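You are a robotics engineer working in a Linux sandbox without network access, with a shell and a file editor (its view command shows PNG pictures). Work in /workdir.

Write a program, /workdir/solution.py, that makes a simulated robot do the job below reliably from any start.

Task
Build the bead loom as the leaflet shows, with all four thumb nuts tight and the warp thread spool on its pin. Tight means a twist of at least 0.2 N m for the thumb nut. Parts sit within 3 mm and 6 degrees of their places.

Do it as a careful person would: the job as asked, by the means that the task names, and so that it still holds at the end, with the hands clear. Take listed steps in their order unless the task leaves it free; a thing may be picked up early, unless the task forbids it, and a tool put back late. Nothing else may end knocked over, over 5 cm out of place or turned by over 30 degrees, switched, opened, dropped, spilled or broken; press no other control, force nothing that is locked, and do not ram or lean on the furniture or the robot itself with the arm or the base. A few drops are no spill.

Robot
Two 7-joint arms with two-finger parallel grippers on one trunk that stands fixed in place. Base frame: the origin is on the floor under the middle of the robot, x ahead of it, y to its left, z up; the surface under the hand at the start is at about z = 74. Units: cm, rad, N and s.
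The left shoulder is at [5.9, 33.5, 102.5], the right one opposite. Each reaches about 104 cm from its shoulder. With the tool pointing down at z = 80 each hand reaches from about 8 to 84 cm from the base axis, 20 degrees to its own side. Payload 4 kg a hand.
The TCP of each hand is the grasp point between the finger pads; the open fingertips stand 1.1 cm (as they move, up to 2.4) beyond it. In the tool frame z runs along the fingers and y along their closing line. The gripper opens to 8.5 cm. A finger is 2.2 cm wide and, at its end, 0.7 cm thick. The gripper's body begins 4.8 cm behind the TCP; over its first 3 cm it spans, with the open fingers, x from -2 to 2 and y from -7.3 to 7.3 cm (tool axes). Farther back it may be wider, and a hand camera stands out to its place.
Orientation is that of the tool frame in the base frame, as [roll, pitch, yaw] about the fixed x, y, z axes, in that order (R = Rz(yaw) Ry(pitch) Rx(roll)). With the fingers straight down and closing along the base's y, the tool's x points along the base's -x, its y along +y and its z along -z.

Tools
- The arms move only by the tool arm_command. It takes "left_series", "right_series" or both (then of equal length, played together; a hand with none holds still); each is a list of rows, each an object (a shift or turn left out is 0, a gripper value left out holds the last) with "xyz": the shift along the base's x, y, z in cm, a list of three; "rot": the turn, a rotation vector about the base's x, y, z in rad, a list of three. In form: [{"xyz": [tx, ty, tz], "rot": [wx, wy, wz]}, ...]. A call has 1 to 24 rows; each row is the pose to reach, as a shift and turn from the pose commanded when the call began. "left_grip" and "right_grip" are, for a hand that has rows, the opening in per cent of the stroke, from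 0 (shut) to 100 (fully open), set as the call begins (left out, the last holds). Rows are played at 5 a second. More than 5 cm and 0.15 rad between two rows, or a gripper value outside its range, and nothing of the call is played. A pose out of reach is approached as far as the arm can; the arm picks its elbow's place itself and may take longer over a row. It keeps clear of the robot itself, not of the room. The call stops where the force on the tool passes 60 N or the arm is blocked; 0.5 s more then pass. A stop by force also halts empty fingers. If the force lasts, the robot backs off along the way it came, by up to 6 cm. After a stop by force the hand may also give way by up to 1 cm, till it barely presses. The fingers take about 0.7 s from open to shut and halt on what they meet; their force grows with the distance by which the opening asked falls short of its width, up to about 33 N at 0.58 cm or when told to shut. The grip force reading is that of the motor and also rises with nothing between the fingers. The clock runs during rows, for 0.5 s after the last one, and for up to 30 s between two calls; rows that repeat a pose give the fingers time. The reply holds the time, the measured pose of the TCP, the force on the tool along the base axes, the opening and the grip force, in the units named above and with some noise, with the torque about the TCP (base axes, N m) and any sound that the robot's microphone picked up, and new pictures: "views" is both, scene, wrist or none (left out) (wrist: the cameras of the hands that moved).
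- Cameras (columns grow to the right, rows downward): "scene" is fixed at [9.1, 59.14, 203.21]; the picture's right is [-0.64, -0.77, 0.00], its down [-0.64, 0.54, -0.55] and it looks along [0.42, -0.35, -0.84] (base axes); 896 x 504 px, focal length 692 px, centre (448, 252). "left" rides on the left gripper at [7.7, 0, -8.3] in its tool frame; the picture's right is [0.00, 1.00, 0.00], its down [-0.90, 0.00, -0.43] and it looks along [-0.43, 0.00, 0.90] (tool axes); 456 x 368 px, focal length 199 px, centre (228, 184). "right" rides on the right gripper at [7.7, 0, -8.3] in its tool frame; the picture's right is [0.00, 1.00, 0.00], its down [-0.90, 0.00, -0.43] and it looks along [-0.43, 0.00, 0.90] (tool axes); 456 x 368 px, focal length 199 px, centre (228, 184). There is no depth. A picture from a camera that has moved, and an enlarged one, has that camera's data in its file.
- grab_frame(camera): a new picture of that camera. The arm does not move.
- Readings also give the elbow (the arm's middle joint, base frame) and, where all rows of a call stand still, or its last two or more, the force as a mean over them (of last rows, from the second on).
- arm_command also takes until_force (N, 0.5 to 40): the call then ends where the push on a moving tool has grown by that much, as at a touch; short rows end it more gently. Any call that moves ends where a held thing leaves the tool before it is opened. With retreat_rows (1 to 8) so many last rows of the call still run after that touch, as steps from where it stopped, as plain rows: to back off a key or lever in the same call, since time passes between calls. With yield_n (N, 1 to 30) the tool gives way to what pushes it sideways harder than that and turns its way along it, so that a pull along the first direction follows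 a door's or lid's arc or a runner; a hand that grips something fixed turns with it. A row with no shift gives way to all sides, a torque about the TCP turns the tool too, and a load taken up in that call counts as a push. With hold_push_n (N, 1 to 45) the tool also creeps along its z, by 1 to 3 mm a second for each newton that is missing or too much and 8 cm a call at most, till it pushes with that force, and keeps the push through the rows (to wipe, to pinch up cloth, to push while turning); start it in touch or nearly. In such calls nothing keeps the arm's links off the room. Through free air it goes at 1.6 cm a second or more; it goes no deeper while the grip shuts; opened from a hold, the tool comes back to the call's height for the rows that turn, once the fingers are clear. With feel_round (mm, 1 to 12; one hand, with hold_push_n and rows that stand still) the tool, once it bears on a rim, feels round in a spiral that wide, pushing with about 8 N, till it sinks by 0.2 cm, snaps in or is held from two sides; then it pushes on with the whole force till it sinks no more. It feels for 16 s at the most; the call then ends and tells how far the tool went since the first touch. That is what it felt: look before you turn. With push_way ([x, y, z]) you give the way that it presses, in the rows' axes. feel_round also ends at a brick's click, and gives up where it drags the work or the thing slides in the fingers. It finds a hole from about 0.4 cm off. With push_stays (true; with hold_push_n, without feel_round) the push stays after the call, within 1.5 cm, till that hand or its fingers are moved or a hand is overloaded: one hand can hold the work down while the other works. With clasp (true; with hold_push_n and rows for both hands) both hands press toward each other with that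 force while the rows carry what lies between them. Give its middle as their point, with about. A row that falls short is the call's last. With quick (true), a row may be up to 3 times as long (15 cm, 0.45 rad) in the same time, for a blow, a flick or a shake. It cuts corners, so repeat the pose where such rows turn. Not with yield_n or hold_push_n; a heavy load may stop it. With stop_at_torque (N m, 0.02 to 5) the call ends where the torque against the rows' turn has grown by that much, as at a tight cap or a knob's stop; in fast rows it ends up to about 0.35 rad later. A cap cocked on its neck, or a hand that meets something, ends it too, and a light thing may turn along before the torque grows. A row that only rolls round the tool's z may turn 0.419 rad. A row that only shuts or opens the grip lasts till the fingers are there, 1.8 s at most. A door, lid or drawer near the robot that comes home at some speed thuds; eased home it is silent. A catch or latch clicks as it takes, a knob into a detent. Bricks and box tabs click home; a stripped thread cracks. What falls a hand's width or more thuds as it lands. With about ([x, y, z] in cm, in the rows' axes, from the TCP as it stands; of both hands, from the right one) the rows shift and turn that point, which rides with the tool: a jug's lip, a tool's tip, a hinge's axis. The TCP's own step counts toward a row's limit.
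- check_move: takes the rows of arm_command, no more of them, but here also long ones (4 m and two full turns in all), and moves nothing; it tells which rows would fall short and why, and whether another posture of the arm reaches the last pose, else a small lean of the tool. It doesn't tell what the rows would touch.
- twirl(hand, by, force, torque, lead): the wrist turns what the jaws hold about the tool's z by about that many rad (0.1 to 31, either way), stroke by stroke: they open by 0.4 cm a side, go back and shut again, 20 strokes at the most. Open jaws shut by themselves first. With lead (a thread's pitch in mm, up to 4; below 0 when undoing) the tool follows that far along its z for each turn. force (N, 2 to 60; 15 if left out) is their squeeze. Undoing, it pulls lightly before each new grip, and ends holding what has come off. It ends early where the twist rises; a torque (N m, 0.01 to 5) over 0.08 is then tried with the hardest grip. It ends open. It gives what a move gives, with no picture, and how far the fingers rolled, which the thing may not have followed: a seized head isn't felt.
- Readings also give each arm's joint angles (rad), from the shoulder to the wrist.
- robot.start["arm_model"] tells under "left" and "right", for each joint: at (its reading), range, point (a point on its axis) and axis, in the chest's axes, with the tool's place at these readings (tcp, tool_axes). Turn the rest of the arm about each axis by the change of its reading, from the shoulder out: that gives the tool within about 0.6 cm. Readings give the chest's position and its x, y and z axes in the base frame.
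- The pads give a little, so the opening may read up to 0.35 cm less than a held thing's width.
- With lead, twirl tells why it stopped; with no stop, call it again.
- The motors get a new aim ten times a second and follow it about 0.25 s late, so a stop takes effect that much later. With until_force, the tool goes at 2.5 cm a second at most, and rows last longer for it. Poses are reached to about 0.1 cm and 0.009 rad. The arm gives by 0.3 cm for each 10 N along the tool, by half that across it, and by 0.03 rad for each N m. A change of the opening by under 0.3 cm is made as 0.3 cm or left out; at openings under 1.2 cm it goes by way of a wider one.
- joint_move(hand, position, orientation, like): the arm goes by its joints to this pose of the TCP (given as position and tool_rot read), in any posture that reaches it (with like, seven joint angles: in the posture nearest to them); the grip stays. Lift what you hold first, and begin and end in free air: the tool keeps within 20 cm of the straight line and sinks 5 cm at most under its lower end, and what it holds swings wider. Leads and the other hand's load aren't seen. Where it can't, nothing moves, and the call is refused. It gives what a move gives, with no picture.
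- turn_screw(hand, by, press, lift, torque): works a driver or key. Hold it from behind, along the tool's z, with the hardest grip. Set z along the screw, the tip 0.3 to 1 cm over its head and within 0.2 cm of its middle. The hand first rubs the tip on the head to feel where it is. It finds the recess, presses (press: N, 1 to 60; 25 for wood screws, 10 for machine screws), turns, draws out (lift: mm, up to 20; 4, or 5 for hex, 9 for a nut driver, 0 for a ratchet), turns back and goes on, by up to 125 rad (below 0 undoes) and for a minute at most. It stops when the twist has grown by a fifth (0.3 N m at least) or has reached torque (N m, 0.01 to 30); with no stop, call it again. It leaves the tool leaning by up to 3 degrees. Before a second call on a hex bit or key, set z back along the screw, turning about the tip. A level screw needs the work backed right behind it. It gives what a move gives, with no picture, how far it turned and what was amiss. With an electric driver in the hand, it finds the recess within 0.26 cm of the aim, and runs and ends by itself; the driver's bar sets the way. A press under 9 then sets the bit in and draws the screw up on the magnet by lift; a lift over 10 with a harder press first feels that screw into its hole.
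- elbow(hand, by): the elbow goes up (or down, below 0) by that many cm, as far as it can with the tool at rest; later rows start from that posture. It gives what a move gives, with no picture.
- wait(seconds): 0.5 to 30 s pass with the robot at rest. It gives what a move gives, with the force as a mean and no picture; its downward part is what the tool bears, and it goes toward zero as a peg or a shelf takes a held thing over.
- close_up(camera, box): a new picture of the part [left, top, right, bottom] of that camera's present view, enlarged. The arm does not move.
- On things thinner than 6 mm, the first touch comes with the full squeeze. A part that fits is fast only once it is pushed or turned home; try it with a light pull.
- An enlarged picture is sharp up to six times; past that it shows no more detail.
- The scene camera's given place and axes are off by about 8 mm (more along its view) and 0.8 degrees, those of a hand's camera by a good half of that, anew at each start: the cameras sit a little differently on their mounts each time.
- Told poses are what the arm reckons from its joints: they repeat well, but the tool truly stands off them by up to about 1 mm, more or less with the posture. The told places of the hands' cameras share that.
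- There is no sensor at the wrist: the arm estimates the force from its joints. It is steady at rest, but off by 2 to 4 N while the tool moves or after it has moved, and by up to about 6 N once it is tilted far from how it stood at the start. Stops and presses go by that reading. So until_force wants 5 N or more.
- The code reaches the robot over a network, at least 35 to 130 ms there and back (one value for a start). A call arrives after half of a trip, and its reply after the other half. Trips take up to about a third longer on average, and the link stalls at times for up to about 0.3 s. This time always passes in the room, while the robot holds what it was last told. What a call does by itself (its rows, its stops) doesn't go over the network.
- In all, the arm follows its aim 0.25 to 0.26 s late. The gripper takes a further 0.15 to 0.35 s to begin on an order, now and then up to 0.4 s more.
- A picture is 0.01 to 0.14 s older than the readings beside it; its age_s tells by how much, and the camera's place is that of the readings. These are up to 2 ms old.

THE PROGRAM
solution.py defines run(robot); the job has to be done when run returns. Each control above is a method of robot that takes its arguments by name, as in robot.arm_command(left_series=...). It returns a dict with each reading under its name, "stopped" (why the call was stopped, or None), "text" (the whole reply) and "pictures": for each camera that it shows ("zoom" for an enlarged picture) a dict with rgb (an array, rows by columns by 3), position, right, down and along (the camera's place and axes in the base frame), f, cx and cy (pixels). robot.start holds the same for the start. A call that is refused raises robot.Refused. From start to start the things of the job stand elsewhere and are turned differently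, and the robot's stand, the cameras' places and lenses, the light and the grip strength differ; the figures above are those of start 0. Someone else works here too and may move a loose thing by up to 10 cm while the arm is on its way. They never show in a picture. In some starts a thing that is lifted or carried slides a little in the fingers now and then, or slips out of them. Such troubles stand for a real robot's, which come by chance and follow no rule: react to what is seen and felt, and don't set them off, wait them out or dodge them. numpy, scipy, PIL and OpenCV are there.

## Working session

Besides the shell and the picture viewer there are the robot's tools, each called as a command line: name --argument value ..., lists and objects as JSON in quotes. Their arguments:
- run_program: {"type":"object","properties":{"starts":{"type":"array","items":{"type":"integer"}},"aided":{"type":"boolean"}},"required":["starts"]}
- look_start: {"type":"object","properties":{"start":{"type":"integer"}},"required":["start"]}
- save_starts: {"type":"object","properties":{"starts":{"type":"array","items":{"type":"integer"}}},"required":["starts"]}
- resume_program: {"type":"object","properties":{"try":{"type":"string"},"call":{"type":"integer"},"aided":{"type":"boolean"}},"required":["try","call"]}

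Start 0 reads:
time: 0.0
left_position: [49.5, 22.44, 103.87]
left_tool_rot: [-3.14, 0.0, -3.142]
left_ft_force: [0.0, 0.0, 0.0]
left_wrist_torque: [0.0, 0.0, 0.0]
left_width: 8.52
left_gripper_force: 0.0
left_joint angles: [-0.155, 0.405, -0.586, 1.445, 0.223, 1.358, 2.702]
left_elbow: [21.91, 36.21, 141.32]
right_position: [50.05, -21.27, 100.67]
right_tool_rot: [-3.142, 0.0, 3.141]
right_ft_force: [0.0, 0.0, 0.0]
right_wrist_torque: [0.0, 0.0, 0.0]
right_width: 8.52
right_gripper_force: 0.0
right_joint angles: [-0.34, 0.569, -0.995, 1.484, 0.482, 1.349, 2.454]
right_elbow: [26.62, -41.22, 138.19]
chest position: [0.0, 0.01, 102.48]
chest axes: [[1.0, 0.0, 0.0], [0.0, 1.0, 0.0], [0.0, 0.0, 1.0]]
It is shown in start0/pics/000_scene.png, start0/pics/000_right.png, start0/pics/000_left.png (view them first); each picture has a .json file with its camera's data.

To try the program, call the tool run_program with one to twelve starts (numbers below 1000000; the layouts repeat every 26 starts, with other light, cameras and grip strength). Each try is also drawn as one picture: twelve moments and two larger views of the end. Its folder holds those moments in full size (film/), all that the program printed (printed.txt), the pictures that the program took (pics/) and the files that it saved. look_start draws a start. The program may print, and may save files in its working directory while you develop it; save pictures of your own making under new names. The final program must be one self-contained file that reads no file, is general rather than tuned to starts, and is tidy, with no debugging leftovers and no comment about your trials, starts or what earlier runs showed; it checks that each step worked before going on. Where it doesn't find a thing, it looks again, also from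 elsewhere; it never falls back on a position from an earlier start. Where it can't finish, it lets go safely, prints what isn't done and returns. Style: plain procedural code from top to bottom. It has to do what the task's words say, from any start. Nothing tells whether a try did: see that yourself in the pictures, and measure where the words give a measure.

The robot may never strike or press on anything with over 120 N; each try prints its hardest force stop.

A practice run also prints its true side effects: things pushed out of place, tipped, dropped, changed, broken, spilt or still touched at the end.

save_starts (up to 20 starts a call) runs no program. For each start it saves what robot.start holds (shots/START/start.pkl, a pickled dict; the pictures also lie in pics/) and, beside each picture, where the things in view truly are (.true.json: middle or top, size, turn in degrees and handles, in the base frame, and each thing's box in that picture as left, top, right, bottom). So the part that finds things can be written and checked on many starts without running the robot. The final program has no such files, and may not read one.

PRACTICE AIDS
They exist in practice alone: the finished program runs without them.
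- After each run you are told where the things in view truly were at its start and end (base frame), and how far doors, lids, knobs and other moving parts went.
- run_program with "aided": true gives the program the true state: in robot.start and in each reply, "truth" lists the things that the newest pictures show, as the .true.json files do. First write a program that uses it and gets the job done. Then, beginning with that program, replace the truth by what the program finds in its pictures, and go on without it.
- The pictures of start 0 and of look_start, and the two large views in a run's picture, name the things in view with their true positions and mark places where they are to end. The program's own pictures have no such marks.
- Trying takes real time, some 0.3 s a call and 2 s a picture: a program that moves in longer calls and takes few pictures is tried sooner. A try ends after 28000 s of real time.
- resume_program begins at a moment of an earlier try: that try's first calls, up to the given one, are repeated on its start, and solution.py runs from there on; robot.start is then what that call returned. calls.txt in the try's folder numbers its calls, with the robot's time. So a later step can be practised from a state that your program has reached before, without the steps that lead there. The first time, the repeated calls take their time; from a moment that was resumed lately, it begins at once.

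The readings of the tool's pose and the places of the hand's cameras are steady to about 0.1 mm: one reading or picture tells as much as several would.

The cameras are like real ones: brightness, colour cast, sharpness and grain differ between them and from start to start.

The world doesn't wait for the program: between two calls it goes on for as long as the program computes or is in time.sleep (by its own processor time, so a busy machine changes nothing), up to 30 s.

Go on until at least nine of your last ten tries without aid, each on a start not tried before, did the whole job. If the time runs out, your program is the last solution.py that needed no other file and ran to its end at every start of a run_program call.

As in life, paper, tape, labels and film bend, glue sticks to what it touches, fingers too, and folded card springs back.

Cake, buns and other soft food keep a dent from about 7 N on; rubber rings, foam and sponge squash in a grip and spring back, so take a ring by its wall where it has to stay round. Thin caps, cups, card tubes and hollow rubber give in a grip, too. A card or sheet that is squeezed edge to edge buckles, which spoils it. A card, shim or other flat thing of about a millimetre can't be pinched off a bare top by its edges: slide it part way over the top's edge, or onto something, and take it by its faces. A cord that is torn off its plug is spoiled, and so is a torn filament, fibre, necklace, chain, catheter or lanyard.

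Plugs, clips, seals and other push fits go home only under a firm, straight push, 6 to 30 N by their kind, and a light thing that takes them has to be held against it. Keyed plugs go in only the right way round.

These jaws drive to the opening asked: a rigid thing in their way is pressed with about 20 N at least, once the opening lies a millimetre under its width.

```bash
cd /workdir; ls -laR . | head -50; cat start0/pics/*.json; nproc; free -g; python3 -V
```

```text
.:
total 16
drwxr-xr-x  4 agent agent 4096 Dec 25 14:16 .
drwxr-xr-x 22 root  root  4096 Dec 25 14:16 ..
drwxr-xr-x  2 agent agent 4096 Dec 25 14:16 pics
drwxr-xr-x  3 agent agent 4096 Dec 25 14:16 start0

./pics:
total 8
drwxr-xr-x 2 agent agent 4096 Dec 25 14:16 .
drwxr-xr-x 4 agent agent 4096 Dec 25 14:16 ..

./start0:
total 12
drwxr-xr-x 3 agent agent 4096 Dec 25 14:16 .
drwxr-xr-x 4 agent agent 4096 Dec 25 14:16 ..
drwxr-xr-x 2 agent agent 4096 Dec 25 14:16 pics

./start0/pics:
total 1168
drwxr-xr-x 2 agent agent   4096 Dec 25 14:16 .
drwxr-xr-x 3 agent agent   4096 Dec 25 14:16 ..
-rw-r--r-- 1 agent agent    192 Jan  1  1970 000_left.json
-rw-r--r-- 1 agent agent 237622 Jan  1  1970 000_left.png
-rw-r--r-- 1 agent agent    195 Jan  1  1970 000_right.json
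-rw-r--r-- 1 agent agent 272071 Jan  1  1970 000_right.png
-rw-r--r-- 1 agent agent    192 Jan  1  1970 000_scene.json
-rw-r--r-- 1 agent agent 659449 Jan  1  1970 000_scene.png
{"position": [41.87, 22.45, 112.14], "right": [0.0006, 1.0, -0.0012], "down": [0.902, 0.0001, 0.4317], "along": [0.4317, -0.0013, -0.902], "f": 199.0, "cx": 228.0, "cy": 184.0, "age_s": 0.107}{"position": [42.31, -21.28, 108.96], "right": [0.0002, 1.0, -0.0005], "down": [0.9019, -0.0001, 0.4319], "along": [0.4319, -0.0006, -0.902], "f": 199.0, "cx": 228.0, "cy": 184.0, "age_s": 0.095}{"position": [9.1, 59.14, 203.21], "right": [-0.644, -0.765, 0.0], "down": [-0.6399, 0.5387, -0.5481], "along": [0.4193, -0.353, -0.8364], "f": 692.4, "cx": 448.0, "cy": 252.0, "age_s": 0.099}2
               total        used        free      shared  buff/cache   available
Mem:               3           0           3           0           0           3
Swap:              0           0           0
Python 3.13.15
```

View /workdir/start0/pics/000_scene.png

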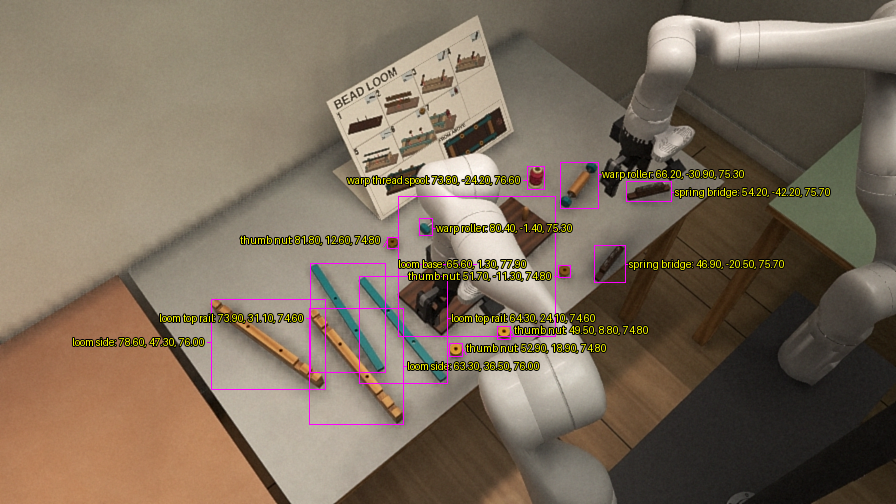

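View /workdir/start0/pics/000_left.png

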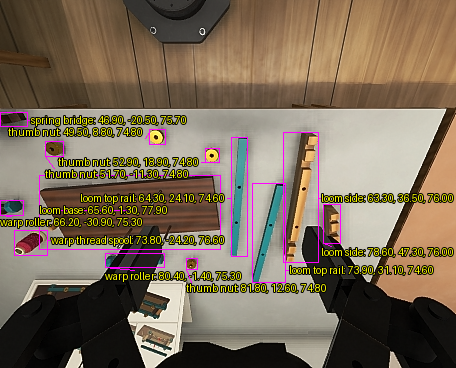

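View /workdir/start0/pics/000_right.png

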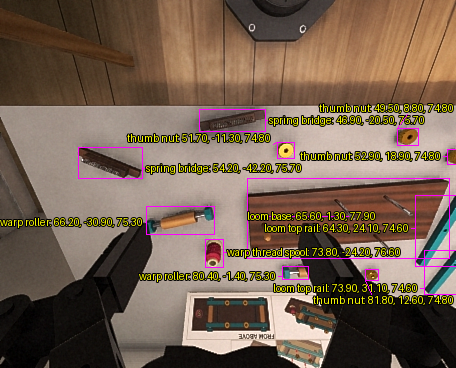

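save_starts --starts '[0,1,2,3,4,5,6,7,8,9,10,11,12,13,14,15,16,17,18,19]'

```text
shots/0: start.pkl, pics/000_scene.true.json, pics/000_right.true.json, pics/000_left.true.json
shots/1: start.pkl, pics/000_scene.true.json, pics/000_right.true.json, pics/000_left.true.json
shots/2: start.pkl, pics/000_scene.true.json, pics/000_right.true.json, pics/000_left.true.json
shots/3: start.pkl, pics/000_scene.true.json, pics/000_right.true.json, pics/000_left.true.json
shots/4: start.pkl, pics/000_scene.true.json, pics/000_right.true.json, pics/000_left.true.json
shots/5: start.pkl, pics/000_scene.true.json, pics/000_right.true.json, pics/000_left.true.json
shots/6: start.pkl, pics/000_scene.true.json, pics/000_right.true.json, pics/000_left.true.json
shots/7: start.pkl, pics/000_scene.true.json, pics/000_right.true.json, pics/000_left.true.json
shots/8: start.pkl, pics/000_scene.true.json, pics/000_right.true.json, pics/000_left.true.json
shots/9: start.pkl, pics/000_scene.true.json, pics/000_right.true.json, pics/000_left.true.json
shots/10: start.pkl, pics/000_scene.true.json, pics/000_right.true.json, pics/000_left.true.json
shots/11: start.pkl, pics/000_scene.true.json, pics/000_right.true.json, pics/000_left.true.json
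shots/12: start.pkl, pics/000_scene.true.json, pics/000_right.true.json, pics/000_left.true.json
shots/13: start.pkl, pics/000_scene.true.json, pics/000_right.true.json, pics/000_left.true.json
shots/14: start.pkl, pics/000_scene.true.json, pics/000_right.true.json, pics/000_left.true.json
shots/15: start.pkl, pics/000_scene.true.json, pics/000_right.true.json, pics/000_left.true.json
shots/16: start.pkl, pics/000_scene.true.json, pics/000_right.true.json, pics/000_left.true.json
shots/17: start.pkl, pics/000_scene.true.json, pics/000_right.true.json, pics/000_left.true.json
shots/18: start.pkl, pics/000_scene.true.json, pics/000_right.true.json, pics/000_left.true.json
shots/19: start.pkl, pics/000_scene.true.json, pics/000_right.true.json, pics/000_left.true.json
```

save_starts --starts '[20,21,22,23,24,25]'

```text
shots/20: start.pkl, pics/000_scene.true.json, pics/000_right.true.json, pics/000_left.true.json
shots/21: start.pkl, pics/000_scene.true.json, pics/000_right.true.json, pics/000_left.true.json
shots/22: start.pkl, pics/000_scene.true.json, pics/000_right.true.json, pics/000_left.true.json
shots/23: start.pkl, pics/000_scene.true.json, pics/000_right.true.json, pics/000_left.true.json
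shots/24: start.pkl, pics/000_scene.true.json, pics/000_right.true.json, pics/000_left.true.json
shots/25: start.pkl, pics/000_scene.true.json, pics/000_right.true.json, pics/000_left.true.json
```

```bash
cd /workdir; ls -R shots/0; cat shots/0/pics/000_scene.true.json; echo; python3 -c "
import pickle
d=pickle.load(open('shots/0/start.pkl','rb'))
for k,v in d.items():
    if k=='pictures':
        for c,p in v.items(): print(c,{a:(b.shape if a=='rgb' else b) for a,b in p.items()})
    else: print(k,':',v)
"
```

```text
shots/0:
pics
start.pkl

shots/0/pics:
000_left.json
000_left.png
000_left.true.json
000_right.json
000_right.png
000_right.true.json
000_scene.json
000_scene.png
000_scene.true.json
{"time_s": 0.0, "things": [{"name": "loom base", "centre": [65.6, 1.3, 77.9], "size": [36.5, 13.2, 7.8], "yaw": -85.0, "tilt": 0, "foot_top_z": [74.0, 81.8], "box": [398, 196, 555, 336]}, {"name": "loom side", "centre": [63.3, 36.5, 76.0], "size": [29.0, 1.6, 4.0], "yaw": 0.0, "tilt": 0, "foot_top_z": [74.0, 78.0], "box": [309, 308, 403, 424]}, {"name": "loom top rail", "centre": [64.3, 24.1, 74.6], "size": [29.0, 1.6, 1.2], "yaw": 177.0, "tilt": 0, "foot_top_z": [74.0, 75.2], "box": [359, 276, 447, 383]}, {"name": "warp roller", "centre": [80.4, -1.4, 75.3], "size": [2.6, 13.8, 2.6], "yaw": -176.0, "tilt": 0, "foot_top_z": [74.0, 76.6], "box": [419, 218, 432, 235]}, {"name": "spring bridge", "centre": [54.2, -42.2, 75.7], "size": [1.4, 10.6, 3.5], "yaw": -25.0, "tilt": 0, "foot_top_z": [74.0, 77.5], "box": [626, 181, 671, 201]}, {"name": "loom side", "centre": [78.6, 47.3, 76.0], "size": [29.0, 1.6, 4.0], "yaw": -166.0, "tilt": 0, "foot_top_z": [74.0, 78.0], "box": [211, 299, 325, 389]}, {"name": "loom top rail", "centre": [73.9, 31.1, 74.6], "size": [29.0, 1.6, 1.2], "yaw":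 173.0, "tilt": 0, "foot_top_z": [74.0, 75.2], "box": [310, 263, 385, 372]}, {"name": "warp roller", "centre": [66.2, -30.9, 75.3], "size": [2.6, 13.8, 2.6], "yaw": 15.0, "tilt": 0, "foot_top_z": [74.0, 76.6], "box": [560, 162, 598, 208]}, {"name": "spring bridge", "centre": [46.9, -20.5, 75.7], "size": [1.4, 10.6, 3.5], "yaw": 11.0, "tilt": 0, "foot_top_z": [74.0, 77.5], "box": [594, 245, 625, 282]}, {"name": "warp thread spool", "centre": [73.8, -24.2, 76.6], "size": [3.7, 3.7, 5.2], "yaw": -24.0, "tilt": 0, "foot_top_z": [74.0, 79.2], "box": [527, 166, 544, 189]}, {"name": "thumb nut", "centre": [49.5, 8.8, 74.8], "size": [2.6, 2.6, 1.6], "yaw": -166.0, "tilt": 0, "foot_top_z": [74.0, 75.6], "box": [497, 326, 510, 339]}, {"name": "thumb nut", "centre": [81.8, 12.6, 74.8], "size": [2.6, 2.6, 1.6], "yaw": -27.0, "tilt": 0, "foot_top_z": [74.0, 75.6], "box": [387, 237, 398, 248]}, {"name": "thumb nut", "centre": [52.9, 18.9, 74.8], "size": [2.6, 2.6, 1.6], "yaw": 171.0, "tilt": 0, "foot_top_z": [74.0, 75.6], "box": [449, 343, 462, 356]}, {"name": "thumb nut", "centre": [51.7, -11.3, 74.8], "size": [2.6, 2.6, 1.6], "yaw": 74.0, "tilt": 0, "foot_top_z": [74.0, 75.6], "box": [558, 265, 570, 277]}]}
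stopped : None
text : time: 0.0
left_position: [49.5, 22.44, 103.87]
left_tool_rot: [-3.14, 0.0, -3.142]
left_ft_force: [0.0, 0.0, 0.0]
left_wrist_torque: [0.0, 0.0, 0.0]
left_width: 8.52
left_gripper_force: 0.0
left_joint angles: [-0.155, 0.405, -0.586, 1.445, 0.223, 1.358, 2.702]
left_elbow: [21.91, 36.21, 141.32]
right_position: [50.05, -21.27, 100.67]
right_tool_rot: [-3.142, 0.0, 3.141]
right_ft_force: [0.0, 0.0, 0.0]
right_wrist_torque: [0.0, 0.0, 0.0]
right_width: 8.52
right_gripper_force: 0.0
right_joint angles: [-0.34, 0.569, -0.995, 1.484, 0.482, 1.349, 2.454]
right_elbow: [26.62, -41.22, 138.19]
chest position: [0.0, 0.01, 102.48]
chest axes: [[1.0, 0.0, 0.0], [0.0, 1.0, 0.0], [0.0, 0.0, 1.0]]
time : 0.0
left_position : [49.5, 22.44, 103.87]
left_tool_rot : [-3.14, 0.0, -3.142]
left_ft_force : [0.0, 0.0, 0.0]
left_wrist_torque : [0.0, 0.0, 0.0]
left_width : 8.52
left_gripper_force : 0.0
left_joint angles : [-0.155, 0.405, -0.586, 1.445, 0.223, 1.358, 2.702]
left_elbow : [21.91, 36.21, 141.32]
right_position : [50.05, -21.27, 100.67]
right_tool_rot : [-3.142, 0.0, 3.141]
right_ft_force : [0.0, 0.0, 0.0]
right_wrist_torque : [0.0, 0.0, 0.0]
right_width : 8.52
right_gripper_force : 0.0
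right_joint angles : [-0.34, 0.569, -0.995, 1.484, 0.482, 1.349, 2.454]
right_elbow : [26.62, -41.22, 138.19]
chest position : [0.0, 0.01, 102.48]
chest axes : [[1.0, 0.0, 0.0], [0.0, 1.0, 0.0], [0.0, 0.0, 1.0]]
scene {'position': array([  9.1 ,  59.14, 203.21]), 'right': array([-0.644, -0.765,  0.   ]), 'down': array([-0.6399,  0.5387, -0.5481]), 'along': array([ 0.4193, -0.353 , -0.8364]), 'f': 692.4, 'cx': 448.0, 'cy': 252.0, 'age_s': 0.099, 'rgb': (504, 896, 3)}
right {'position': array([ 42.31, -21.28, 108.96]), 'right': array([ 2.e-04,  1.e+00, -5.e-04]), 'down': array([ 9.019e-01, -1.000e-04,  4.319e-01]), 'along': array([ 4.319e-01, -6.000e-04, -9.020e-01]), 'f': 199.0, 'cx': 228.0, 'cy': 184.0, 'age_s': 0.095, 'rgb': (368, 456, 3)}
left {'position': array([ 41.87,  22.45, 112.14]), 'right': array([ 6.0e-04,  1.0e+00, -1.2e-03]), 'down': array([9.020e-01, 1.000e-04, 4.317e-01]), 'along': array([ 0.4317, -0.0013, -0.902 ]), 'f': 199.0, 'cx': 228.0, 'cy': 184.0, 'age_s': 0.107, 'rgb': (368, 456, 3)}
arm_model : {'left': {'at': [-0.15603, 0.40439, -0.58573, 1.44583, 0.22358, 1.35769, 2.70247], 'range': [[-3.05433, 3.05433], [-2.19911, 2.19911], [-3.05433, 3.05433], [0.03491, 2.53073], [-3.05433, 3.05433], [-2.04204, 2.04204], [-3.05433, 3.05433]], 'point': [[6.0, 33.0, -12.84], [5.92, 33.53, 0.0], [13.99, 35.45, 19.34], [21.93, 36.16, 38.82], [40.13, 26.91, 34.57], [49.49, 22.49, 32.34], [49.49, 22.45, 15.59]], 'axis': [[0.0, 0.0, -1.0], [-0.1554, 0.9879, 0.0], [0.3886, 0.0611, 0.9194], [0.3726, 0.9022, -0.2175], [0.8846, -0.4161, -0.2107], [0.4255, 0.905, -0.0008], [0.0004, -0.0011, -1.0]], 'slides': [False, False, False, False, False, False, False], 'tcp': [49.5, 22.44, 1.39], 'tool_axes': [[-1.0, 0.0005, -0.0004], [0.0005, 1.0, -0.0011], [0.0004, -0.0011, -1.0]]},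 'right': {'at': [-0.34121, 0.56828, -0.99414, 1.48423, 0.48119, 1.34966, 2.45463], 'range': [[-3.05433, 3.05433], [-2.19911, 2.19911], [-3.05433, 3.05433], [0.03491, 2.53073], [-3.05433, 3.05433], [-2.04204, 2.04204], [-3.05433, 3.05433]], 'point': [[6.0, -33.0, -12.84], [5.82, -33.51, 0.0], [16.28, -37.9, 17.73], [26.64, -41.21, 35.75], [42.06, -27.84, 31.47], [50.04, -21.28, 29.14], [50.04, -21.27, 12.4]], 'axis': [[0.0, 0.0, 1.0], [0.3346, 0.9424, 0.0], [-0.5071, 0.1801, -0.8429], [-0.4834, 0.7502, 0.4511], [-0.7547, -0.6183, 0.2194], [-0.6338, 0.7735, -0.0005], [-0.0003, 0.0003, 1.0]], 'slides': [False, False, False, False, False, False, False], 'tcp': [50.04, -21.27, -1.81], 'tool_axes': [[-1.0, 0.0005, -0.0003], [0.0005, 1.0, -0.0003], [0.0003, -0.0003, -1.0]]}}
```

```bash
cd /workdir; python3 -c "
import pickle,json
from PIL import Image
import numpy as np
ims=[Image.open(f'shots/{s}/pics/000_scene.png').convert('RGB') for s in range(26)]
for k in range(0,26,6):
    W=Image.new('RGB',(896*2,504*3))
    for i,im in enumerate(ims[k:k+6]): W.paste(im,((i%2)*896,(i//2)*504))
    W.save(f'/tmp/m{k}.png')
for s in range(26):
    th={}
    for c in ['scene','left','right']:
        for t in json.load(open(f'shots/{s}/pics/000_{c}.true.json'))['things']:
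            th[(t['name'],tuple(t['centre']))]=t
    d=pickle.load(open(f'shots/{s}/start.pkl','rb'))
    print(s,d['left_position'],d['right_position'],d['scene']['position'],d['scene']['f'],d['left']['f'],d['right']['f'],d['chest position'])
    for k,t in sorted(th.items()): print('   ',t['name'],t['centre'],t['size'],t['yaw'],t['tilt'])
" > /tmp/all.txt; head -120 /tmp/all.txt
```

```text
Traceback (most recent call last):
  File "<string>", line 16, in <module>
    print(s,d['left_position'],d['right_position'],d['scene']['position'],d['scene']['f'],d['left']['f'],d['right']['f'],d['chest position'])
                                                   ~^^^^^^^^^
KeyError: 'scene'
```

View /tmp/m0.png

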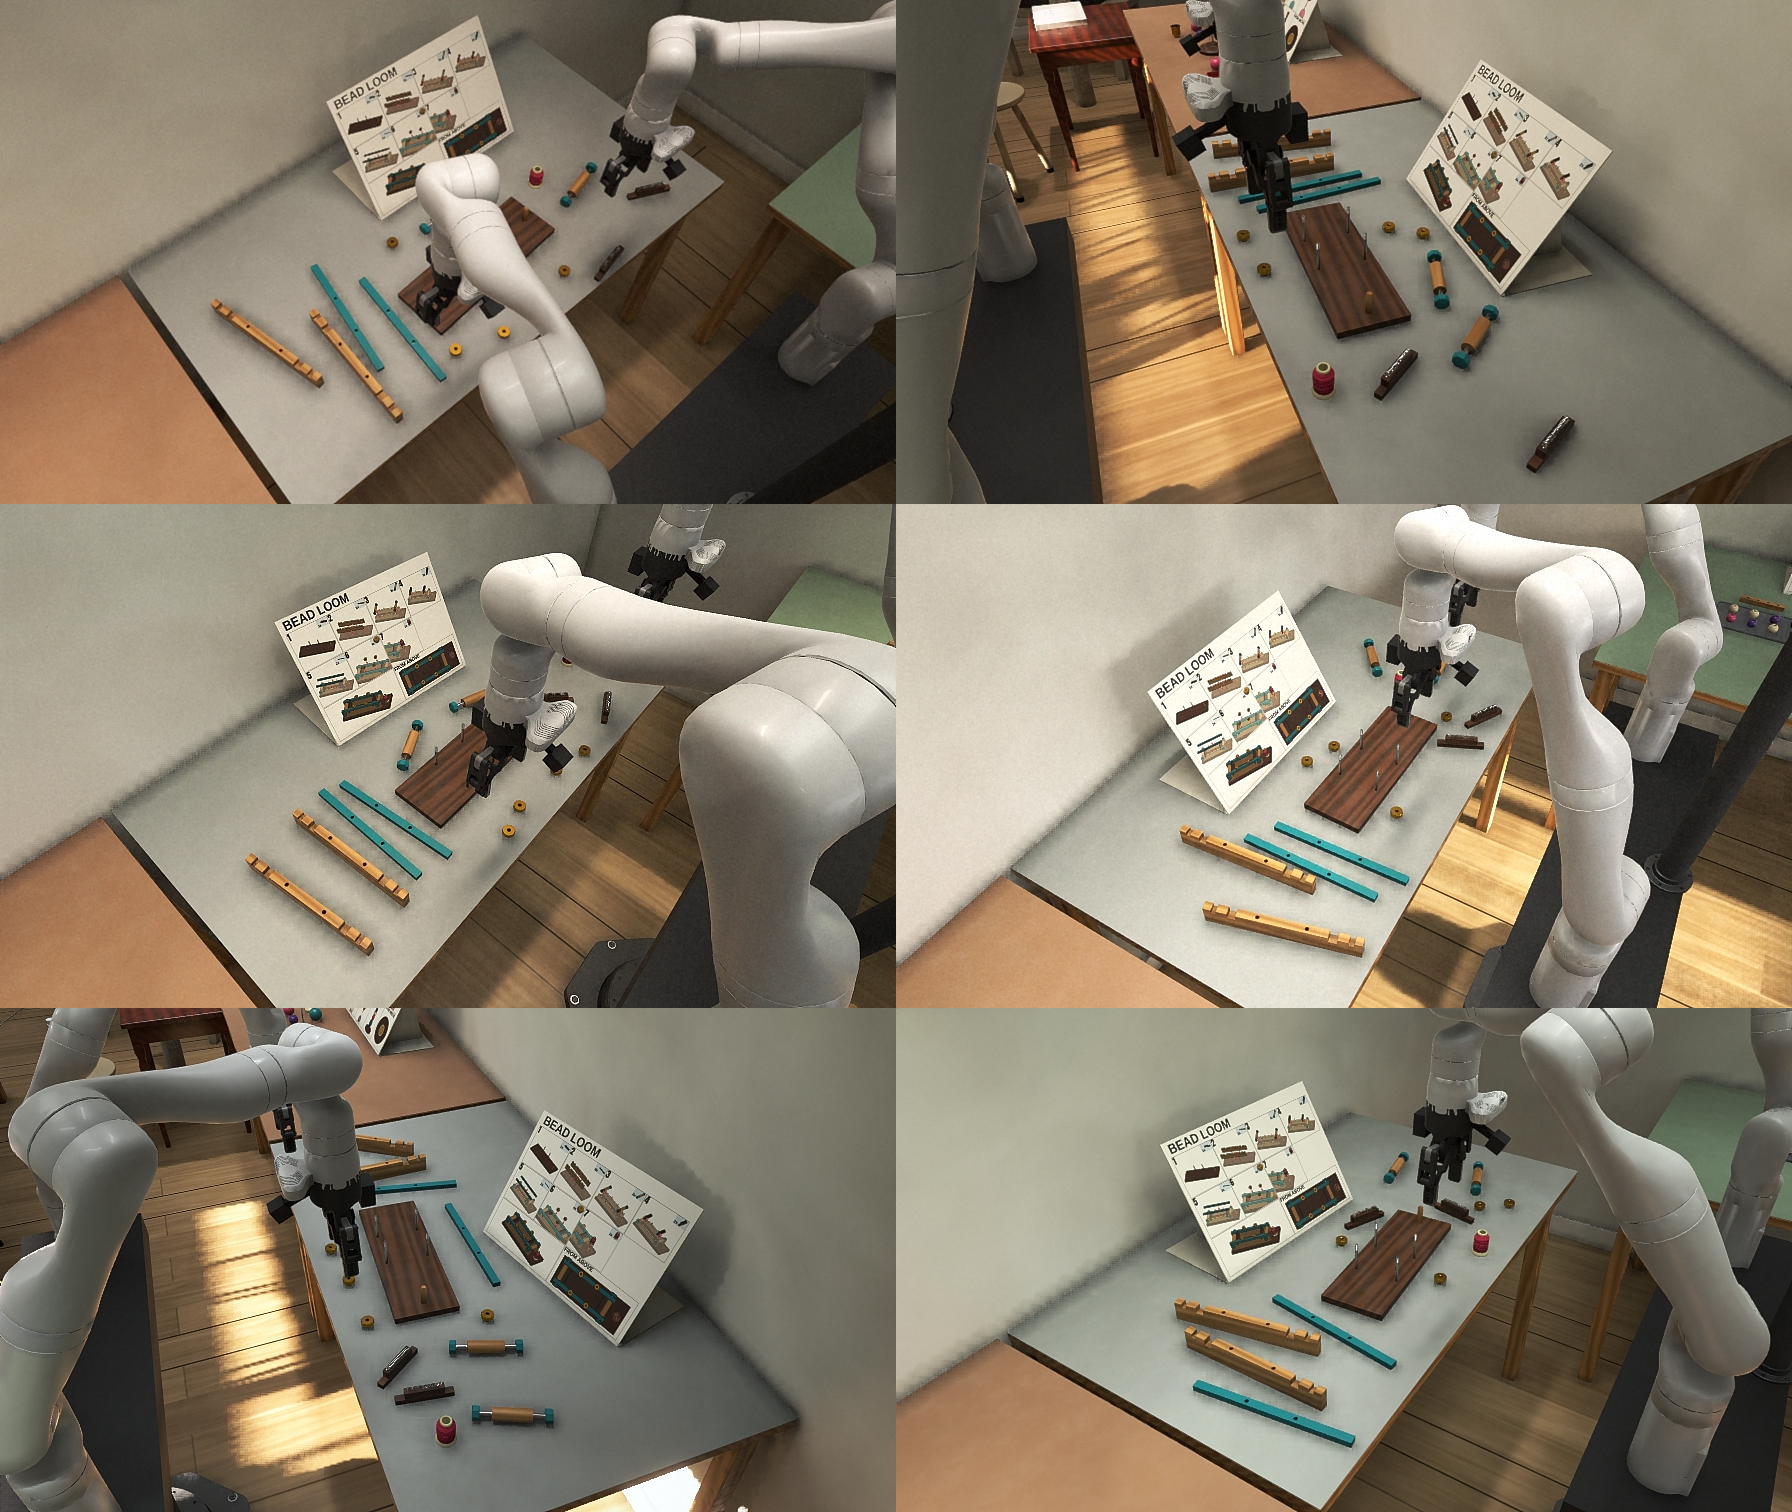

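```bash
cd /workdir; python3 -c "
import pickle,json
import numpy as np
for s in range(26):
    th={}
    for c in ['scene','left','right']:
        for t in json.load(open(f'shots/{s}/pics/000_{c}.true.json'))['things']:
            th[(t['name'],tuple(t['centre']))]=t
    d=pickle.load(open(f'shots/{s}/start.pkl','rb'))
    P=d['pictures']
    print(s,d['left_position'],d['right_position'],P['scene']['position'],P['scene']['f'],P['left']['f'],P['right']['f'],d['chest position'])
    print('   ','; '.join('%s %s %d'%(t['name'].split()[-1],' '.join(map(str,t['centre'])),t['yaw'])+(' TILT' if t['tilt'] else '') for k,t in sorted(th.items())))
    if s<3: print({t['name']:t['size'] for t in th.values()})
" > /tmp/all.txt; cat /tmp/all.txt
```

```text
0 [49.5, 22.44, 103.87] [50.05, -21.27, 100.67] [  9.1   59.14 203.21] 692.4 199.0 199.0 [0.0, 0.01, 102.48]
    base 65.6 1.3 77.9 -85; side 63.3 36.5 76.0 0; side 78.6 47.3 76.0 -166; rail 64.3 24.1 74.6 177; rail 73.9 31.1 74.6 173; bridge 46.9 -20.5 75.7 11; bridge 54.2 -42.2 75.7 -25; nut 49.5 8.8 74.8 -166; nut 51.7 -11.3 74.8 74; nut 52.9 18.9 74.8 171; nut 81.8 12.6 74.8 -27; roller 66.2 -30.9 75.3 15; roller 80.4 -1.4 75.3 -176; spool 73.8 -24.2 76.6 -24
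{'loom base': [36.5, 13.2, 7.8], 'loom side': [29.0, 1.6, 4.0], 'loom top rail': [29.0, 1.6, 1.2], 'warp roller': [2.6, 13.8, 2.6], 'spring bridge': [1.4, 10.6, 3.5], 'warp thread spool': [3.7, 3.7, 5.2], 'thumb nut': [2.6, 2.6, 1.6]}
1 [53.1, 33.45, 100.5] [44.82, -10.14, 104.55] [ 29.07 -72.16 145.66] 606.3 199.0 199.0 [0.01, 0.02, 102.48]
    base 62.8 9.9 77.9 -93; side 60.9 44.8 76.0 -2; side 65.0 57.9 76.0 171; rail 65.6 38.5 74.6 1; rail 68.3 33.7 74.6 2; bridge 60.7 -18.4 75.7 -59; bridge 74.7 -37.5 75.7 -67; nut 48.5 24.8 74.8 -58; nut 49.3 13.1 74.8 -26; nut 76.4 16.4 74.8 -85; nut 81.8 12.0 74.8 160; roller 76.0 -16.6 75.3 126; roller 77.3 -1.7 75.3 156; spool 49.4 -16.7 76.6 -20
{'loom base': [36.5, 13.2, 7.8], 'loom side': [29.0, 1.6, 4.0], 'loom top rail': [29.0, 1.6, 1.2], 'warp roller': [2.6, 13.8, 2.6], 'spring bridge': [1.4, 10.6, 3.5], 'warp thread spool': [3.7, 3.7, 5.2], 'thumb nut': [2.6, 2.6, 1.6]}
2 [49.82, 21.65, 100.6] [49.64, -22.22, 105.66] [ 27.13  62.46 160.83] 479.8 199.0 199.0 [0.0, -0.01, 102.49]
    base 66.7 5.7 77.9 -90; side 67.4 51.9 76.0 -173; side 68.8 40.8 76.0 4; rail 69.2 28.6 74.6 5; rail 70.7 34.3 74.6 179; bridge 52.2 -29.5 75.7 -155; bridge 63.4 -22.4 75.7 -45; nut 48.7 -13.3 74.8 -115; nut 49.2 15.6 74.8 -63; nut 50.6 -4.1 74.8 68; nut 51.1 9.3 74.8 115; roller 78.3 -9.5 75.3 162; roller 79.8 12.3 75.3 -152; spool 69.0 -38.6 76.6 75
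{'loom base': [36.5, 13.2, 7.8], 'loom side': [29.0, 1.6, 4.0], 'loom top rail': [29.0, 1.6, 1.2], 'warp roller': [2.6, 13.8, 2.6], 'spring bridge': [1.4, 10.6, 3.5], 'warp thread spool': [3.7, 3.7, 5.2], 'thumb nut': [2.6, 2.6, 1.6]}
3 [44.4, 12.09, 104.18] [49.31, -22.87, 102.15] [ 12.82  93.78 178.45] 643.5 199.0 199.0 [0.0, 0.01, 102.47]
    base 56.2 2.5 77.9 -92; side 51.0 46.9 76.0 -165; side 65.3 37.9 76.0 5; rail 51.1 26.9 74.6 2; rail 54.6 32.7 74.6 -179; bridge 40.9 -24.3 75.7 151; bridge 42.2 -13.1 75.7 114; nut 45.8 12.7 74.8 103; nut 48.6 -19.9 74.8 -148; nut 66.8 2.1 74.8 -51; nut 69.6 9.3 74.8 27; roller 57.8 -37.4 75.3 -175; roller 74.7 -31.7 75.3 -142; spool 63.3 -25.0 76.6 -179
4 [49.62, 22.22, 101.73] [50.81, -19.08, 104.76] [ 36.7  -99.94 173.92] 692.4 199.0 199.0 [-0.01, 0.01, 102.48]
    base 69.0 9.1 77.9 -94; side 70.3 40.8 76.0 1; side 71.6 55.3 76.0 -34; rail 75.2 34.1 74.6 -12; rail 84.2 9.0 74.6 90; bridge 58.2 -19.3 75.7 -55; bridge 60.6 -27.1 75.7 81; nut 54.6 17.1 74.8 -123; nut 55.7 6.1 74.8 -56; nut 56.0 -6.8 74.8 28; nut 78.6 -13.4 74.8 23; roller 73.2 -36.6 75.3 66; roller 75.0 -20.9 75.3 -110; spool 61.2 -36.4 76.6 -110
5 [49.41, 22.6, 104.04] [42.02, -18.68, 106.79] [  9.4  114.43 159.71] 692.4 199.0 199.0 [-0.0, -0.01, 102.49]
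    base 65.5 8.5 77.9 -86; side 69.2 50.1 76.0 1; side 76.8 42.6 76.0 11; rail 61.2 55.7 74.6 8; rail 64.1 33.7 74.6 172; bridge 62.5 -16.3 75.7 79; bridge 78.6 -2.5 75.7 -22; nut 53.1 -26.8 74.8 172; nut 53.8 9.0 74.8 -28; nut 58.6 -22.0 74.8 -73; nut 78.1 8.1 74.8 21; roller 64.4 -33.8 75.3 21; roller 84.3 -27.9 75.3 -169; spool 51.3 -5.5 76.6 85
6 [39.74, 23.17, 110.04] [51.15, -18.33, 99.9] [ 43.86  71.24 171.03] 523.3 199.0 199.0 [0.0, 0.01, 102.46]
    base 70.3 7.7 77.9 -89; side 71.2 57.5 76.0 -15; side 75.5 47.4 76.0 11; rail 68.1 38.9 74.6 176; rail 75.9 31.3 74.6 -173; bridge 60.5 -27.3 75.7 -136; bridge 82.0 -27.1 75.7 22; nut 55.8 7.3 74.8 131; nut 59.8 23.0 74.8 154; nut 75.5 -16.8 74.8 -110; nut 82.7 1.0 74.8 69; roller 71.5 -27.4 75.3 142; roller 89.8 -7.8 75.3 -174; spool 56.8 -17.7 76.6 -168
7 [44.56, 11.31, 103.61] [50.62, -19.78, 101.1] [ 29.05  82.39 147.22] 516.2 199.0 199.0 [-0.01, 0.01, 102.46]
    base 66.2 2.3 77.9 96; side 61.7 48.9 76.0 -33; side 62.8 34.7 76.0 -1; rail 63.6 29.3 74.6 -1; rail 65.2 23.5 74.6 0; bridge 49.9 -11.3 75.7 -124; bridge 53.0 -29.3 75.7 -119; nut 49.6 18.7 74.8 141; nut 52.3 -0.2 74.8 64; nut 54.6 13.6 74.8 -166; nut 80.5 3.3 74.8 176; roller 75.0 -26.9 75.3 -81; roller 83.5 -32.7 75.3 90; spool 63.1 -43.7 76.6 121
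8 [52.74, 13.01, 101.3] [48.62, -24.33, 102.72] [ 38.83  73.83 155.86] 476.2 199.0 199.0 [-0.02, -0.0, 102.47]
    base 72.6 -1.7 77.9 -78; side 64.8 49.8 76.0 1; side 71.3 41.8 76.0 6; rail 62.6 27.9 74.6 2; rail 62.8 21.3 74.6 -2; bridge 52.4 -36.6 75.7 71; bridge 58.0 -44.6 75.7 54; nut 50.7 35.4 74.8 -91; nut 57.6 0.5 74.8 -164; nut 58.1 5.4 74.8 -159; nut 70.9 34.5 74.8 150; roller 68.9 -29.6 75.3 -97; roller 90.0 -37.1 75.3 114; spool 51.7 -26.4 76.6 -82
9 [43.02, 16.12, 105.93] [42.55, -17.33, 109.04] [ 11.6   6.8 222.4] 692.4 199.0 199.0 [0.01, 0.01, 102.48]
    base 53.8 3.1 77.9 -90; side 47.1 56.7 76.0 -166; side 50.7 45.1 76.0 2; rail 52.8 27.2 74.6 -6; rail 55.6 38.2 74.6 -5; bridge 44.2 -39.1 75.7 -84; bridge 45.2 -21.4 75.7 131; nut 36.0 3.4 74.8 -55; nut 42.3 -2.2 74.8 104; nut 43.5 16.1 74.8 170; nut 65.3 15.7 74.8 -26; roller 65.1 -19.3 75.3 167; roller 70.8 -35.6 75.3 80; spool 42.2 -7.7 76.6 102
10 [48.55, 24.4, 106.01] [51.7, -16.65, 100.57] [ 42.88 102.87 180.49] 612.9 199.0 199.0 [-0.02, 0.01, 102.5]
    base 68.4 7.3 77.9 -86; side 70.2 52.4 76.0 -169; side 73.8 43.8 76.0 1; rail 67.4 29.7 74.6 -2; rail 75.9 35.5 74.6 3; bridge 61.1 -30.2 75.7 179; bridge 73.8 -19.7 75.7 95; nut 55.5 -7.8 74.8 -17; nut 56.1 -0.6 74.8 156; nut 59.8 -17.7 74.8 90; nut 82.7 17.1 74.8 -4; roller 73.0 -35.5 75.3 -105; roller 82.3 -17.7 75.3 -1; spool 83.4 5.7 76.6 -135
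11 [52.41, 14.45, 100.69] [47.58, -26.38, 105.12] [ 38.71 -85.33 142.66] 559.4 199.0 199.0 [0.0, -0.02, 102.48]
    base 59.1 -2.8 77.9 -88; side 55.8 31.7 76.0 0; side 58.4 44.3 76.0 147; rail 57.4 18.4 74.6 -1; rail 63.8 26.7 74.6 -179; bridge 52.4 -38.1 75.7 -59; bridge 70.5 -43.9 75.7 -136; nut 45.3 12.0 74.8 24; nut 47.5 -14.2 74.8 147; nut 73.3 -21.1 74.8 -163; nut 74.3 -11.6 74.8 -42; roller 54.1 -28.6 75.3 97; roller 69.6 -30.0 75.3 53; spool 53.7 -45.6 76.6 -26
12 [51.28, 17.76, 104.09] [49.57, -22.35, 103.2] [  19.36 -106.78  223.26] 692.4 199.0 199.0 [-0.0, 0.01, 102.49]
    base 66.7 0.7 77.9 -90; side 61.0 49.3 76.0 -10; side 61.2 36.3 76.0 -13; rail 63.7 28.5 74.6 -3; rail 64.4 21.5 74.6 0; bridge 66.7 -42.2 75.7 130; bridge 80.1 -26.3 75.7 -176; nut 51.5 5.6 74.8 -158; nut 53.9 -3.0 74.8 145; nut 65.8 -29.9 74.8 -108; nut 78.1 -3.5 74.8 142; roller 53.9 -14.2 75.3 -147; roller 56.7 -42.6 75.3 -4; spool 68.4 -24.2 76.6 -112
13 [48.73, 24.15, 103.14] [50.69, -19.57, 104.68] [ 28.99 115.69 168.41] 692.4 199.0 199.0 [0.01, 0.01, 102.48]
    base 68.1 8.6 77.9 89; side 68.0 46.3 76.0 0; side 73.6 42.8 76.0 180; rail 66.7 55.6 74.6 12; rail 72.8 36.2 74.6 -170; bridge 70.0 -27.7 75.7 128; bridge 80.8 -18.4 75.7 -80; nut 55.0 21.8 74.8 -87; nut 57.2 3.6 74.8 126; nut 63.4 -17.3 74.8 -109; nut 69.9 -13.8 74.8 -17; roller 72.5 -41.7 75.3 -96; roller 83.6 -4.4 75.3 -52; spool 57.4 -20.8 76.6 110
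14 [45.46, 29.84, 108.78] [45.51, -6.42, 106.92] [ 12.71  79.7  200.94] 692.4 199.0 199.0 [-0.01, 0.01, 102.49]
    base 63.8 11.8 77.9 -86; side 58.1 47.2 76.0 180; side 63.3 59.2 76.0 154; rail 60.2 33.5 74.6 0; rail 73.6 41.5 74.6 -5; bridge 48.0 -11.0 75.7 -11; bridge 48.0 3.4 75.7 49; nut 45.7 17.3 74.8 -83; nut 48.2 21.9 74.8 97; nut 49.1 27.9 74.8 166; nut 59.9 -12.1 74.8 -154; roller 71.6 -29.7 75.3 -13; roller 78.2 18.9 75.3 -155; spool 58.6 -21.4 76.6 111
15 [52.31, 14.81, 103.54] [48.7, -33.75, 100.14] [ 55.55 -78.87 151.74] 527.0 199.0 199.0 [0.02, -0.01, 102.49]
    base 63.5 -0.3 77.9 -103; side 57.3 53.7 76.0 161; side 57.5 42.7 76.0 2; rail 58.7 23.6 74.6 -4; rail 66.4 35.7 74.6 -9; bridge 48.7 -39.0 75.7 40; bridge 54.0 -23.9 75.7 87; nut 46.1 -15.0 74.8 -118; nut 46.7 -5.7 74.8 179; nut 48.5 7.8 74.8 61; nut 59.5 28.7 74.8 172; roller 65.3 -29.8 75.3 -174; roller 79.4 -30.3 75.3 80; spool 57.4 -40.4 76.6 -106
16 [43.93, 13.53, 108.42] [46.8, -27.67, 103.21] [ 10.8   72.32 149.18] 605.1 199.0 199.0 [-0.01, 0.0, 102.47]
    base 59.2 -0.1 77.9 92; side 56.1 35.6 76.0 9; side 58.9 45.2 76.0 -164; rail 60.2 28.7 74.6 0; rail 63.7 24.4 74.6 3; bridge 47.7 -41.1 75.7 6; bridge 59.0 -28.1 75.7 -59; nut 46.3 -4.9 74.8 -114; nut 47.5 14.3 74.8 -45; nut 69.8 -24.1 74.8 123; nut 79.2 9.5 74.8 115; roller 71.4 -40.1 75.3 -98; roller 72.2 -8.2 75.3 159; spool 43.2 -31.1 76.6 -73
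17 [48.93, 23.61, 104.02] [43.47, -14.97, 106.21] [ 38.19  95.68 146.81] 495.9 199.0 199.0 [-0.01, -0.01, 102.47]
    base 67.6 11.7 77.9 -80; side 62.8 59.9 76.0 36; side 68.8 45.2 76.0 -172; rail 65.2 33.5 74.6 0; rail 68.9 37.6 74.6 -2; bridge 50.9 -25.6 75.7 -61; bridge 79.6 -25.2 75.7 87; nut 48.0 12.0 74.8 83; nut 49.9 -10.9 74.8 -160; nut 50.3 -4.2 74.8 -147; nut 54.8 10.5 74.8 174; roller 63.9 -19.5 75.3 -147; roller 80.3 -13.4 75.3 -83; spool 64.4 -33.5 76.6 111
18 [43.19, 15.76, 105.29] [51.8, -16.34, 101.78] [ 37.4   60.07 170.52] 507.6 199.0 199.0 [0.01, -0.01, 102.49]
    base 62.5 1.3 77.9 -89; side 68.3 37.9 76.0 -4; side 68.9 51.8 76.0 -1; rail 70.8 23.6 74.6 4; rail 70.8 31.1 74.6 -171; bridge 53.4 -39.5 75.7 -25; bridge 68.4 -49.0 75.7 54; nut 48.5 18.8 74.8 71; nut 50.4 -13.9 74.8 173; nut 50.4 -5.7 74.8 140; nut 74.2 9.8 74.8 84; roller 79.2 -2.1 75.3 158; roller 79.7 -31.2 75.3 13; spool 61.7 -29.1 76.6 123
19 [41.95, 18.8, 110.21] [50.79, -19.36, 104.06] [ 26.72 -77.55 152.69] 537.9 199.0 199.0 [-0.01, -0.02, 102.48]
    base 57.4 -0.9 77.9 -86; side 60.5 34.6 76.0 -178; side 60.5 45.6 76.0 11; rail 57.5 28.8 74.6 8; rail 58.4 22.9 74.6 2; bridge 45.7 -41.2 75.7 -38; bridge 62.9 -32.7 75.7 -22; nut 40.4 -16.1 74.8 -82; nut 45.2 9.4 74.8 -105; nut 45.8 -0.2 74.8 145; nut 74.6 -23.8 74.8 108; roller 49.9 -31.2 75.3 -94; roller 71.7 -13.3 75.3 -157; spool 40.4 -8.3 76.6 129
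20 [42.3, 17.89, 108.79] [52.0, -15.61, 100.12] [ 14.8  118.48 154.77] 692.4 199.0 199.0 [-0.01, 0.01, 102.48]
    base 59.6 12.7 77.9 -88; side 56.6 54.5 76.0 -7; side 58.2 43.6 76.0 5; rail 58.9 34.7 74.6 0; rail 60.2 38.7 74.6 0; bridge 46.2 -8.9 75.7 42; bridge 58.2 -28.3 75.7 -114; nut 47.1 -20.2 74.8 -174; nut 48.4 2.0 74.8 40; nut 71.3 27.7 74.8 42; nut 73.3 20.6 74.8 -98; roller 60.4 -15.0 75.3 -128; roller 79.7 -8.3 75.3 147; spool 76.6 -21.9 76.6 -16
21 [42.97, 16.19, 106.94] [49.56, -22.29, 106.48] [ 23.22 107.08 178.8 ] 692.4 199.0 199.0 [0.0, 0.01, 102.48]
    base 73.2 5.8 77.9 98; side 73.1 56.5 76.0 -167; side 80.1 41.1 76.0 174; rail 60.9 27.4 74.6 1; rail 62.3 34.1 74.6 9; bridge 50.2 1.6 75.7 -32; bridge 68.3 -26.5 75.7 -105; nut 53.1 23.4 74.8 -95; nut 56.3 16.2 74.8 -14; nut 57.8 6.8 74.8 -134; nut 57.9 43.4 74.8 104; roller 64.4 -17.9 75.3 -84; roller 87.4 -24.8 75.3 -125; spool 58.6 -29.1 76.6 -111
22 [47.12, 27.1, 100.73] [44.88, -9.99, 106.09] [ 20.6  -87.09 189.34] 692.4 199.0 199.0 [0.0, -0.01, 102.48]
    base 76.3 2.9 77.9 84; side 63.3 56.1 76.0 -150; side 65.5 42.4 76.0 -8; rail 68.7 26.4 74.6 9; rail 70.6 33.9 74.6 -8; bridge 53.2 -20.5 75.7 101; bridge 70.2 -44.2 75.7 130; nut 52.8 7.8 74.8 50; nut 58.2 19.4 74.8 49; nut 59.1 7.2 74.8 44; nut 60.7 -5.5 74.8 -125; roller 76.4 -32.1 75.3 85; roller 77.6 -19.5 75.3 -92; spool 48.0 0.8 76.6 -56
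23 [46.95, 27.33, 100.56] [51.12, -18.4, 100.05] [ 18.22 142.34 184.39] 692.4 199.0 199.0 [0.03, 0.01, 102.49]
    base 66.7 10.7 77.9 -90; side 60.9 50.8 76.0 6; side 75.1 44.0 76.0 -174; rail 63.3 38.5 74.6 0; rail 64.9 34.0 74.6 0; bridge 51.6 -4.4 75.7 -97; bridge 67.9 -33.2 75.7 99; nut 49.2 -19.9 74.8 108; nut 53.8 16.5 74.8 -124; nut 55.2 -9.1 74.8 -22; nut 55.2 3.6 74.8 155; roller 57.4 -20.0 75.3 1; roller 84.8 9.2 75.3 11; spool 87.5 -13.3 76.6 168
24 [48.63, 24.22, 105.31] [49.88, -21.6, 100.7] [ -1.67  81.24 143.87] 644.9 199.0 199.0 [-0.01, 0.01, 102.49]
    base 56.7 10.7 77.9 -90; side 53.8 48.8 76.0 -3; side 67.5 59.1 76.0 168; rail 57.8 34.5 74.6 4; rail 62.5 42.4 74.6 7; bridge 42.3 -22.1 75.7 -122; bridge 44.7 -8.8 75.7 -179; nut 38.0 9.4 74.8 -79; nut 44.1 17.1 74.8 122; nut 49.9 -15.3 74.8 64; nut 69.0 2.3 74.8 158; roller 66.1 -20.4 75.3 -117; roller 71.1 -31.9 75.3 69; spool 53.6 -34.4 76.6 -83
25 [37.61, 1.42, 105.21] [50.62, -36.98, 100.91] [   1.5  -124.18  211.64] 692.4 199.0 199.0 [-0.01, 0.0, 102.5]
    base 45.9 -12.3 77.9 -94; side 39.6 19.3 76.0 154; side 54.1 31.0 76.0 4; rail 46.1 37.9 74.6 -176; rail 61.1 -4.3 74.6 -79; bridge 31.7 -11.7 75.7 -129; bridge 32.3 -37.0 75.7 -122; nut 31.3 -49.7 74.8 -176; nut 34.5 -24.6 74.8 -155; nut 45.1 -38.7 74.8 49; nut 61.4 14.4 74.8 -67; roller 49.8 -51.1 75.3 -131; roller 66.8 -33.3 75.3 -106; spool 52.3 -40.5 76.6 115
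```

```bash
cd /workdir; cat > solution.py <<'E'
import numpy as np
def run(robot):
    r=robot.close_up(camera='scene',box=[270,40,480,245])
    print(r['text']); print({k:(v.shape if k=='rgb' else v) for k,v in r['pictures']['zoom'].items()})
    robot.close_up(camera='scene',box=[280,90,380,170])
    robot.close_up(camera='scene',box=[360,50,460,130])
    robot.close_up(camera='scene',box=[305,150,405,235])
    robot.close_up(camera='scene',box=[370,120,470,210])
    r=robot.close_up(camera='left',box=[100,100,200,200])
    print(r['text']); print({k:(v.shape if k=='rgb' else v) for k,v in r['pictures']['zoom'].items()})
    r=robot.close_up(camera='left',box=[0,0,456,368])
    print(r['text']); print({k:(v.shape if k=='rgb' else v) for k,v in r['pictures']['zoom'].items()})
    r=robot.close_up(camera='left',box=[100,100,300,200])
    print(r['text']); print({k:(v.shape if k=='rgb' else v) for k,v in r['pictures']['zoom'].items()})
    r=robot.close_up(camera='left',box=[100,100,150,150])
    print(r['text']); print({k:(v.shape if k=='rgb' else v) for k,v in r['pictures']['zoom'].items()})
    r=robot.close_up(camera='scene',box=[0,0,896,504])
    print(r['text']); print({k:(v.shape if k=='rgb' else v) for k,v in r['pictures']['zoom'].items()})
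    r=robot.grab_frame(camera='left')
    print(r['text'], r.keys())
    print([m for m in dir(robot) if not m.startswith('_')])
E
```

```text
(no output)
```

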